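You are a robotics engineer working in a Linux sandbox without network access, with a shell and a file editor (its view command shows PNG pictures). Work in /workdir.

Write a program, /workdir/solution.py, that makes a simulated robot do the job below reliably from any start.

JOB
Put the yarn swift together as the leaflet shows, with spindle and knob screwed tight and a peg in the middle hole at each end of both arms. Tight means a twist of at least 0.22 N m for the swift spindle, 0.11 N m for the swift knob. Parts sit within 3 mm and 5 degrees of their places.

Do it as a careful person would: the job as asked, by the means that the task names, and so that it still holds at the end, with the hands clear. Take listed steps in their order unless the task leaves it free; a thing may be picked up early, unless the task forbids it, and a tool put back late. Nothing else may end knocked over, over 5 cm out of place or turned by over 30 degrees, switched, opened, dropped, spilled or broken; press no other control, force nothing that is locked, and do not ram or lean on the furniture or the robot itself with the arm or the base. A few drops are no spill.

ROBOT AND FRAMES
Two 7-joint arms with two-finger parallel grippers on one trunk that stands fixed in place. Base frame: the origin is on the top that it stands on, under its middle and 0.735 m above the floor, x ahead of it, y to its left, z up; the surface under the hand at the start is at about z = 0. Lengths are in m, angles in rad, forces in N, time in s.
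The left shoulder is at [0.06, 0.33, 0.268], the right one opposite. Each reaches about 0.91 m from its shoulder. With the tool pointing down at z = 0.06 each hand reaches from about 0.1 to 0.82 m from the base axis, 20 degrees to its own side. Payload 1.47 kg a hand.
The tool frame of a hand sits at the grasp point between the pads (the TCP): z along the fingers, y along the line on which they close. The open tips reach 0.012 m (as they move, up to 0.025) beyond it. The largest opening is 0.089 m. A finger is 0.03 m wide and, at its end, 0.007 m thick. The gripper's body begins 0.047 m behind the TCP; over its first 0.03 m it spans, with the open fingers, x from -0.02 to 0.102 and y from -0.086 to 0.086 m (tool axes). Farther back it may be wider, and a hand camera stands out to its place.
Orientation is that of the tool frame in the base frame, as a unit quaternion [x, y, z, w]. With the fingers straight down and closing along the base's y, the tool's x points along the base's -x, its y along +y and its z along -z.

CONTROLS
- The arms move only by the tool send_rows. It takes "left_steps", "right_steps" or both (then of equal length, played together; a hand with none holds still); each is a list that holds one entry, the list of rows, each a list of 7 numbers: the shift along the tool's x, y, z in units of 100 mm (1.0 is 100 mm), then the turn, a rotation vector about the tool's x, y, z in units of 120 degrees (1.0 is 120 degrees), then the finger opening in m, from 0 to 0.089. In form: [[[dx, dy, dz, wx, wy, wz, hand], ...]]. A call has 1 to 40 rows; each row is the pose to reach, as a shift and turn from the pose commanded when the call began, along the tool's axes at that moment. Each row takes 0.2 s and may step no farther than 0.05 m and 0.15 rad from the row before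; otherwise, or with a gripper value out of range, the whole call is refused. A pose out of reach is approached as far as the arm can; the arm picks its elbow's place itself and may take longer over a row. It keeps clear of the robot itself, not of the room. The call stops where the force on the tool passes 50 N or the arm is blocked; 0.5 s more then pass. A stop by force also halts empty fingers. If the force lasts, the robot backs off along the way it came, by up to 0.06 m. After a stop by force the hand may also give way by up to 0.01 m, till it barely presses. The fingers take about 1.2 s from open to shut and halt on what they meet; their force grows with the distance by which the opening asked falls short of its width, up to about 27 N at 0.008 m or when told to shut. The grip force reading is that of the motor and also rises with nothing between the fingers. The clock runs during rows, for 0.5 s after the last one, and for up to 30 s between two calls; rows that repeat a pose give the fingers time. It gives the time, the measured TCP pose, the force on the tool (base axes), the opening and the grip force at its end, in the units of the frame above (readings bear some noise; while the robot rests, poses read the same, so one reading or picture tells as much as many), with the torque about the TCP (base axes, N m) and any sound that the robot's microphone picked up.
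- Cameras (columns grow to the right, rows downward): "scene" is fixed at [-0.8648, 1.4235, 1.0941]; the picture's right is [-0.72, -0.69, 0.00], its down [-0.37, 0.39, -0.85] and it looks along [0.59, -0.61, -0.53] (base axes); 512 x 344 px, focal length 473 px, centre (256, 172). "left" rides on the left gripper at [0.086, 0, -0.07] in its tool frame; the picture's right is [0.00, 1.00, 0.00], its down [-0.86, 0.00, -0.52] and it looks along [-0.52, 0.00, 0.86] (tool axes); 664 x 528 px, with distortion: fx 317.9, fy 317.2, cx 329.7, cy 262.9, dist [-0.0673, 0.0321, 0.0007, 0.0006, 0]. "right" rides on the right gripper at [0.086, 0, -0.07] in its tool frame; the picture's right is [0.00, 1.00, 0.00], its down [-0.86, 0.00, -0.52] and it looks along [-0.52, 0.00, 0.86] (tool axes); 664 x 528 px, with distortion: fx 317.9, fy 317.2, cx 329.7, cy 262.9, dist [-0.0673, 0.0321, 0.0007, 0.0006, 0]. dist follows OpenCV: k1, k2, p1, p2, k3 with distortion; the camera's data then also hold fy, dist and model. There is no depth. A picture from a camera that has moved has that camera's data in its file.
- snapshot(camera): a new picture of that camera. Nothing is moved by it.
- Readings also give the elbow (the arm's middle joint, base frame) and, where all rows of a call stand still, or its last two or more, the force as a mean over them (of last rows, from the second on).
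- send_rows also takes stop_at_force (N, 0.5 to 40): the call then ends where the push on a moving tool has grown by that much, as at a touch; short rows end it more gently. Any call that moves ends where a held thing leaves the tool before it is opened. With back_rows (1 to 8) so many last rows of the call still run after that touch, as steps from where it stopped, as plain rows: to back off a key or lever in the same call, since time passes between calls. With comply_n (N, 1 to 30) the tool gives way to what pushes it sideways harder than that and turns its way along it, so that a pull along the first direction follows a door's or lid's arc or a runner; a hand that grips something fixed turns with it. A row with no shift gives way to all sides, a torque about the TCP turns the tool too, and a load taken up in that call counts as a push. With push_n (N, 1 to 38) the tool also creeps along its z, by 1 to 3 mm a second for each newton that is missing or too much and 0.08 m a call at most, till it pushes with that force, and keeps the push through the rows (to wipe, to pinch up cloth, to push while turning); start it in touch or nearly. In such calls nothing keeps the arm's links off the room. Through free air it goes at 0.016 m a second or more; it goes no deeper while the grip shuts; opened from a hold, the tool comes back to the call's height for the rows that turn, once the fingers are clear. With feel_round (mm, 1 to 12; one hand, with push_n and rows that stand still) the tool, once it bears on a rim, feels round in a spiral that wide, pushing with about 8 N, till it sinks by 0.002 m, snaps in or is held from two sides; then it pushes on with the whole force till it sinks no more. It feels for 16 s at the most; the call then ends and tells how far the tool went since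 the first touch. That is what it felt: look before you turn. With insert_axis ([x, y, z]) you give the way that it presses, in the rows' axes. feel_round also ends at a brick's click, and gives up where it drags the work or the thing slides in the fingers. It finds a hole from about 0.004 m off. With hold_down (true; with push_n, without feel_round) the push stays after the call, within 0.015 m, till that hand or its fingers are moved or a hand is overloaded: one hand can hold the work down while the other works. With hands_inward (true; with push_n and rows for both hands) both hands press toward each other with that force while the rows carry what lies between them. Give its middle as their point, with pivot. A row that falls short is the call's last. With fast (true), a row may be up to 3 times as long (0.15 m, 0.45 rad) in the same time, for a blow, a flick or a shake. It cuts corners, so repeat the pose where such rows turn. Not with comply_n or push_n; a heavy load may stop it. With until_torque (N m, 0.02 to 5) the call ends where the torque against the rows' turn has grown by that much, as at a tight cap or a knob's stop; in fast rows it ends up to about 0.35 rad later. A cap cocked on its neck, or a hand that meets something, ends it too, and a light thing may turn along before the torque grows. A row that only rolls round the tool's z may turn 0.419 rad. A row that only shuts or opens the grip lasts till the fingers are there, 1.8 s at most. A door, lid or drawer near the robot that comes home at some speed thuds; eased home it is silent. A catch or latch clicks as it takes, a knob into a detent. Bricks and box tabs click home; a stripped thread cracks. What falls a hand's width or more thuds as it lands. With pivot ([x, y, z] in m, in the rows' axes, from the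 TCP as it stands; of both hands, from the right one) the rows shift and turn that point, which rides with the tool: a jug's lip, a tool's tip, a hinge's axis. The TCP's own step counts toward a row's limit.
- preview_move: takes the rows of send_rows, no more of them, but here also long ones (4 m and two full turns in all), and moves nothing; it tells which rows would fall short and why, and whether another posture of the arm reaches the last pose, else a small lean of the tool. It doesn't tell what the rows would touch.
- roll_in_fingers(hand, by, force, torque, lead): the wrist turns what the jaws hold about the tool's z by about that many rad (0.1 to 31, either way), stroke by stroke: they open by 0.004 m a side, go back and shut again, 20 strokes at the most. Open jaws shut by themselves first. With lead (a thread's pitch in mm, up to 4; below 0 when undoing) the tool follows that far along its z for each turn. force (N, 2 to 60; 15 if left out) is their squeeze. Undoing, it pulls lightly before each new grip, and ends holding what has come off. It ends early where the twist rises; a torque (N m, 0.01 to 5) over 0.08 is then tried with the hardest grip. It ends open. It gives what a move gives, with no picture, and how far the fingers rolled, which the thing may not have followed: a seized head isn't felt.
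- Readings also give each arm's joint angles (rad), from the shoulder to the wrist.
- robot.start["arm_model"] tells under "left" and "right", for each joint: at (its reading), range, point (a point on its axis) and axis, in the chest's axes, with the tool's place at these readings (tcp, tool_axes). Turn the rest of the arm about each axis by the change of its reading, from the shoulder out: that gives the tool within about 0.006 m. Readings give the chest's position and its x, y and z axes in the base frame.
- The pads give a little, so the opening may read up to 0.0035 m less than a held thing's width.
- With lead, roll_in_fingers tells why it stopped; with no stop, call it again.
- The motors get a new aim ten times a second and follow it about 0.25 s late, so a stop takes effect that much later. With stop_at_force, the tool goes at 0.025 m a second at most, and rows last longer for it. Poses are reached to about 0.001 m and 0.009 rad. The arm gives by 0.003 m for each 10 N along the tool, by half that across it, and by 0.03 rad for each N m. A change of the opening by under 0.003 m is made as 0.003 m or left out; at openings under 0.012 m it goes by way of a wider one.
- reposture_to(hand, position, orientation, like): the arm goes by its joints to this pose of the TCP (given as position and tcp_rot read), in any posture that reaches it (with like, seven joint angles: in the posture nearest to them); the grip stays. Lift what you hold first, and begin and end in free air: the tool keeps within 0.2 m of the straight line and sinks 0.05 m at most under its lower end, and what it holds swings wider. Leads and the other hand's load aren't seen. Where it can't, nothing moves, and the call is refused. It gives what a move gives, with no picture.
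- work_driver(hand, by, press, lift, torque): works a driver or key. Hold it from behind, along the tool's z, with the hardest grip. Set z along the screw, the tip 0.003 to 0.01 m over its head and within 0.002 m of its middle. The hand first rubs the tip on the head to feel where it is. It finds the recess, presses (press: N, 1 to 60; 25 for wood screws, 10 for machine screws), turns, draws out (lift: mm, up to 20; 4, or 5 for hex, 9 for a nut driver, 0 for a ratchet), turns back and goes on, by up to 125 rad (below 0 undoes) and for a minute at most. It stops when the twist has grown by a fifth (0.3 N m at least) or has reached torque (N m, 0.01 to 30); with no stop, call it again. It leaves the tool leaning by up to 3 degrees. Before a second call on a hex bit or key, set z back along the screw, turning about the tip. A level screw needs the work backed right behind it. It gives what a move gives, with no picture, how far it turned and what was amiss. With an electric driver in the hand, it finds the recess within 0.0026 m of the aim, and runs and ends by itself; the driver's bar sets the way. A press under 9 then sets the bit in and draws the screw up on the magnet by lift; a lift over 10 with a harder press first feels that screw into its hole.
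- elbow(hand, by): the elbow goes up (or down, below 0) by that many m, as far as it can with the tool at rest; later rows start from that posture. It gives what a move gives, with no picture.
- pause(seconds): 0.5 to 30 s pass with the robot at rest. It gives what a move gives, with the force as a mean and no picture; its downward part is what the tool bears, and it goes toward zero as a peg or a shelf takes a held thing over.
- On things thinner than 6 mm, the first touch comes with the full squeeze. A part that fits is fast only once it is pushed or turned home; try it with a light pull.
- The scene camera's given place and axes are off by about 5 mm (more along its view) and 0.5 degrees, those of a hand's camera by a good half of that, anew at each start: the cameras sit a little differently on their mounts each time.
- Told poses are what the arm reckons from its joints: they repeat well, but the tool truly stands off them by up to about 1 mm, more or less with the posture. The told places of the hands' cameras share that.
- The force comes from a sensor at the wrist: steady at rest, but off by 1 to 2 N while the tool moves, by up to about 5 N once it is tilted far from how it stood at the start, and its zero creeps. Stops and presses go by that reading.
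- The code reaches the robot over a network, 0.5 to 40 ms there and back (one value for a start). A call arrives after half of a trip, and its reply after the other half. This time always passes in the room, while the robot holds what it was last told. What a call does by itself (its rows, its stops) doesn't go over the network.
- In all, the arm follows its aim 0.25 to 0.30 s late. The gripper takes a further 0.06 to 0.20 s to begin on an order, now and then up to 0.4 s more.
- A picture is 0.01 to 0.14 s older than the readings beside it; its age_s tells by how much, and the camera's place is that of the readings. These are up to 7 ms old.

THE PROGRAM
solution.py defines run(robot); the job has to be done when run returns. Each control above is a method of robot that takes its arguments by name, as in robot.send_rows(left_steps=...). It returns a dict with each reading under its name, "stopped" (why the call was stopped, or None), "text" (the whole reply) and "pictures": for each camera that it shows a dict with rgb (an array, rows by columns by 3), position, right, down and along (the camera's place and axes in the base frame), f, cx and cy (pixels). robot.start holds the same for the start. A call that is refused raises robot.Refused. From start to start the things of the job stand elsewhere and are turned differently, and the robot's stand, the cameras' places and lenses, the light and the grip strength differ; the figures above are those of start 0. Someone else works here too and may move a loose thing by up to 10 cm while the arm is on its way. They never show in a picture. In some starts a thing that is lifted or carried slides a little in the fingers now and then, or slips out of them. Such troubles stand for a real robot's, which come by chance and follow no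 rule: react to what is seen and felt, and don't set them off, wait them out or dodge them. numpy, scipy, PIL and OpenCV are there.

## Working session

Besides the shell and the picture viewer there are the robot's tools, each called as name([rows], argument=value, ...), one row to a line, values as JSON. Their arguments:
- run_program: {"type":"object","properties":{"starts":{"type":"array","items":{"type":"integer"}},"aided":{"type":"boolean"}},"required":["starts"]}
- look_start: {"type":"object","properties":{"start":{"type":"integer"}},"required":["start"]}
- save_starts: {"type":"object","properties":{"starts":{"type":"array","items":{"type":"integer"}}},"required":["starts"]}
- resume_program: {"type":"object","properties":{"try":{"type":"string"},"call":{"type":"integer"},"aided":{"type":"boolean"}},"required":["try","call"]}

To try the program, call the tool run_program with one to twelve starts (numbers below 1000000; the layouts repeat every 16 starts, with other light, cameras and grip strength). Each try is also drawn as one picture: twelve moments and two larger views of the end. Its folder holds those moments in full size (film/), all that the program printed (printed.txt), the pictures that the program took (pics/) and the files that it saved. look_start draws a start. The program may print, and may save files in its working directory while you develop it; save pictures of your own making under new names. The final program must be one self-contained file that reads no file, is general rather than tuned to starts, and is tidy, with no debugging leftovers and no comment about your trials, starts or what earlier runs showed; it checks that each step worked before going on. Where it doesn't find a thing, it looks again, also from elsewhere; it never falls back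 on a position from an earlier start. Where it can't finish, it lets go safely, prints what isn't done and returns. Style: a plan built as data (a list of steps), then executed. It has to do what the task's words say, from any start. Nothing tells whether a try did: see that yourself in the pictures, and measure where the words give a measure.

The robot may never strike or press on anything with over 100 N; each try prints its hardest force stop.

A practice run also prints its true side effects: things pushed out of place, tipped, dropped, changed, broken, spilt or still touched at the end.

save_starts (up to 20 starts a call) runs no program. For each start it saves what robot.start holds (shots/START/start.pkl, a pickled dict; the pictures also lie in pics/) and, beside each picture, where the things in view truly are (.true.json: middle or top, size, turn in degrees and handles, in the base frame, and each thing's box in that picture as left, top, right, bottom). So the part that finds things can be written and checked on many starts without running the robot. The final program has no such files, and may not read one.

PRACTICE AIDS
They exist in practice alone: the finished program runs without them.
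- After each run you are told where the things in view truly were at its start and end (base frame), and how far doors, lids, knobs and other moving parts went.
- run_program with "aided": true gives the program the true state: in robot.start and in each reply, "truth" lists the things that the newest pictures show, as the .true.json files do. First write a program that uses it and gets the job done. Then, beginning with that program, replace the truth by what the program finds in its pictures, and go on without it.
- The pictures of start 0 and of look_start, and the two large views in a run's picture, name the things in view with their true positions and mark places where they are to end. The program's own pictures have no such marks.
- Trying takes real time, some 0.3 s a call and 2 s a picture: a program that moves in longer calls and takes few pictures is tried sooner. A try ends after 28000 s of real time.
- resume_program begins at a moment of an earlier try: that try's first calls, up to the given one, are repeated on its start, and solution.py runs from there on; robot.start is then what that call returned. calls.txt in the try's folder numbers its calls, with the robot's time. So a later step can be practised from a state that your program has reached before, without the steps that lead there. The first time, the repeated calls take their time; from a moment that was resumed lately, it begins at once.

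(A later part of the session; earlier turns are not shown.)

View /workdir/runs/055_start136/film.png

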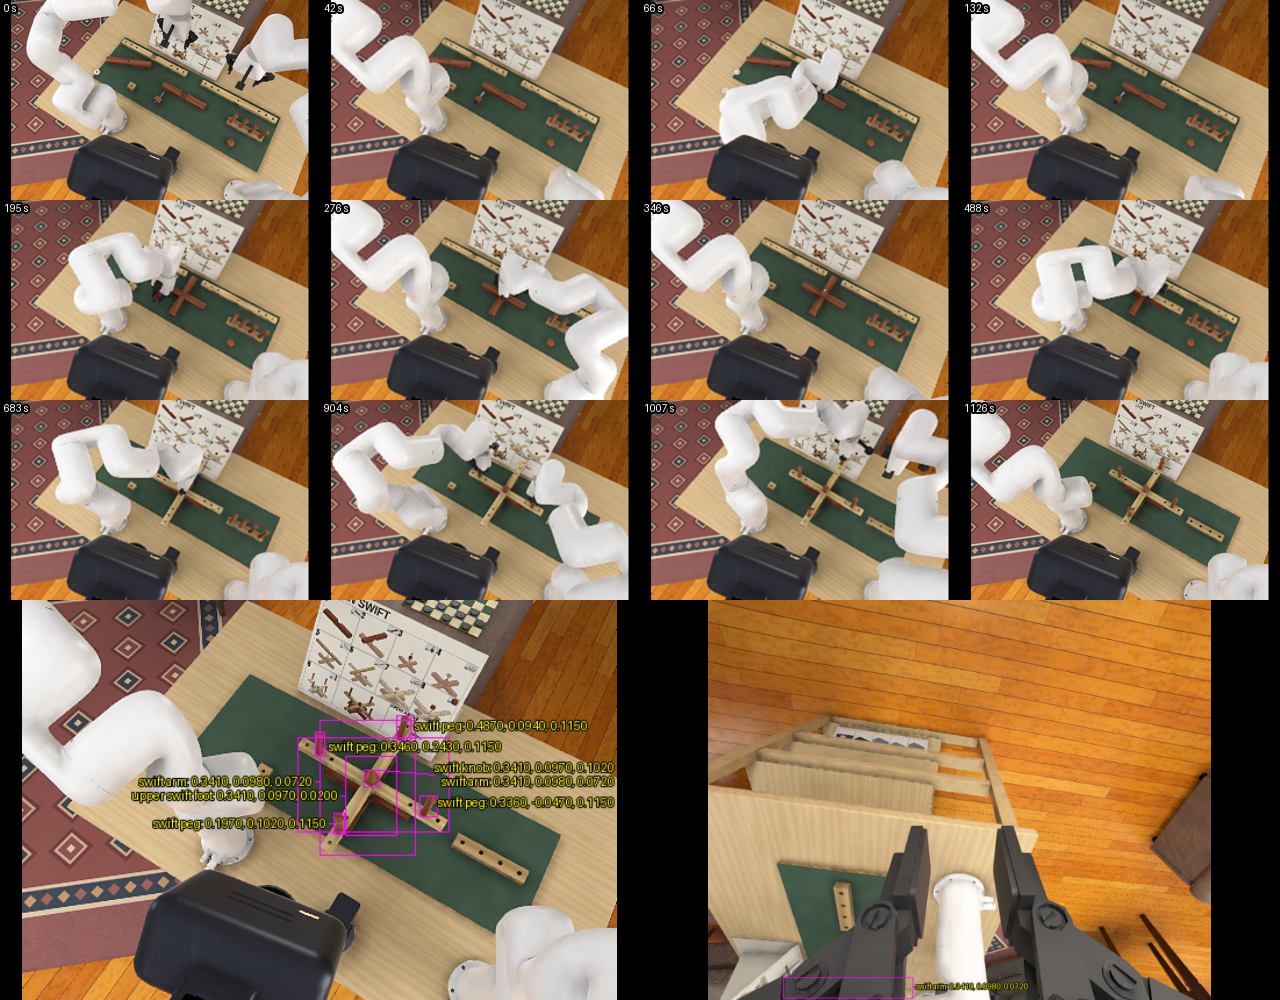

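```bash
cd /workdir && cmp solution.py runs/055_start136/solution.py && echo "identical to the tested file"
```

```text
identical to the tested file
```

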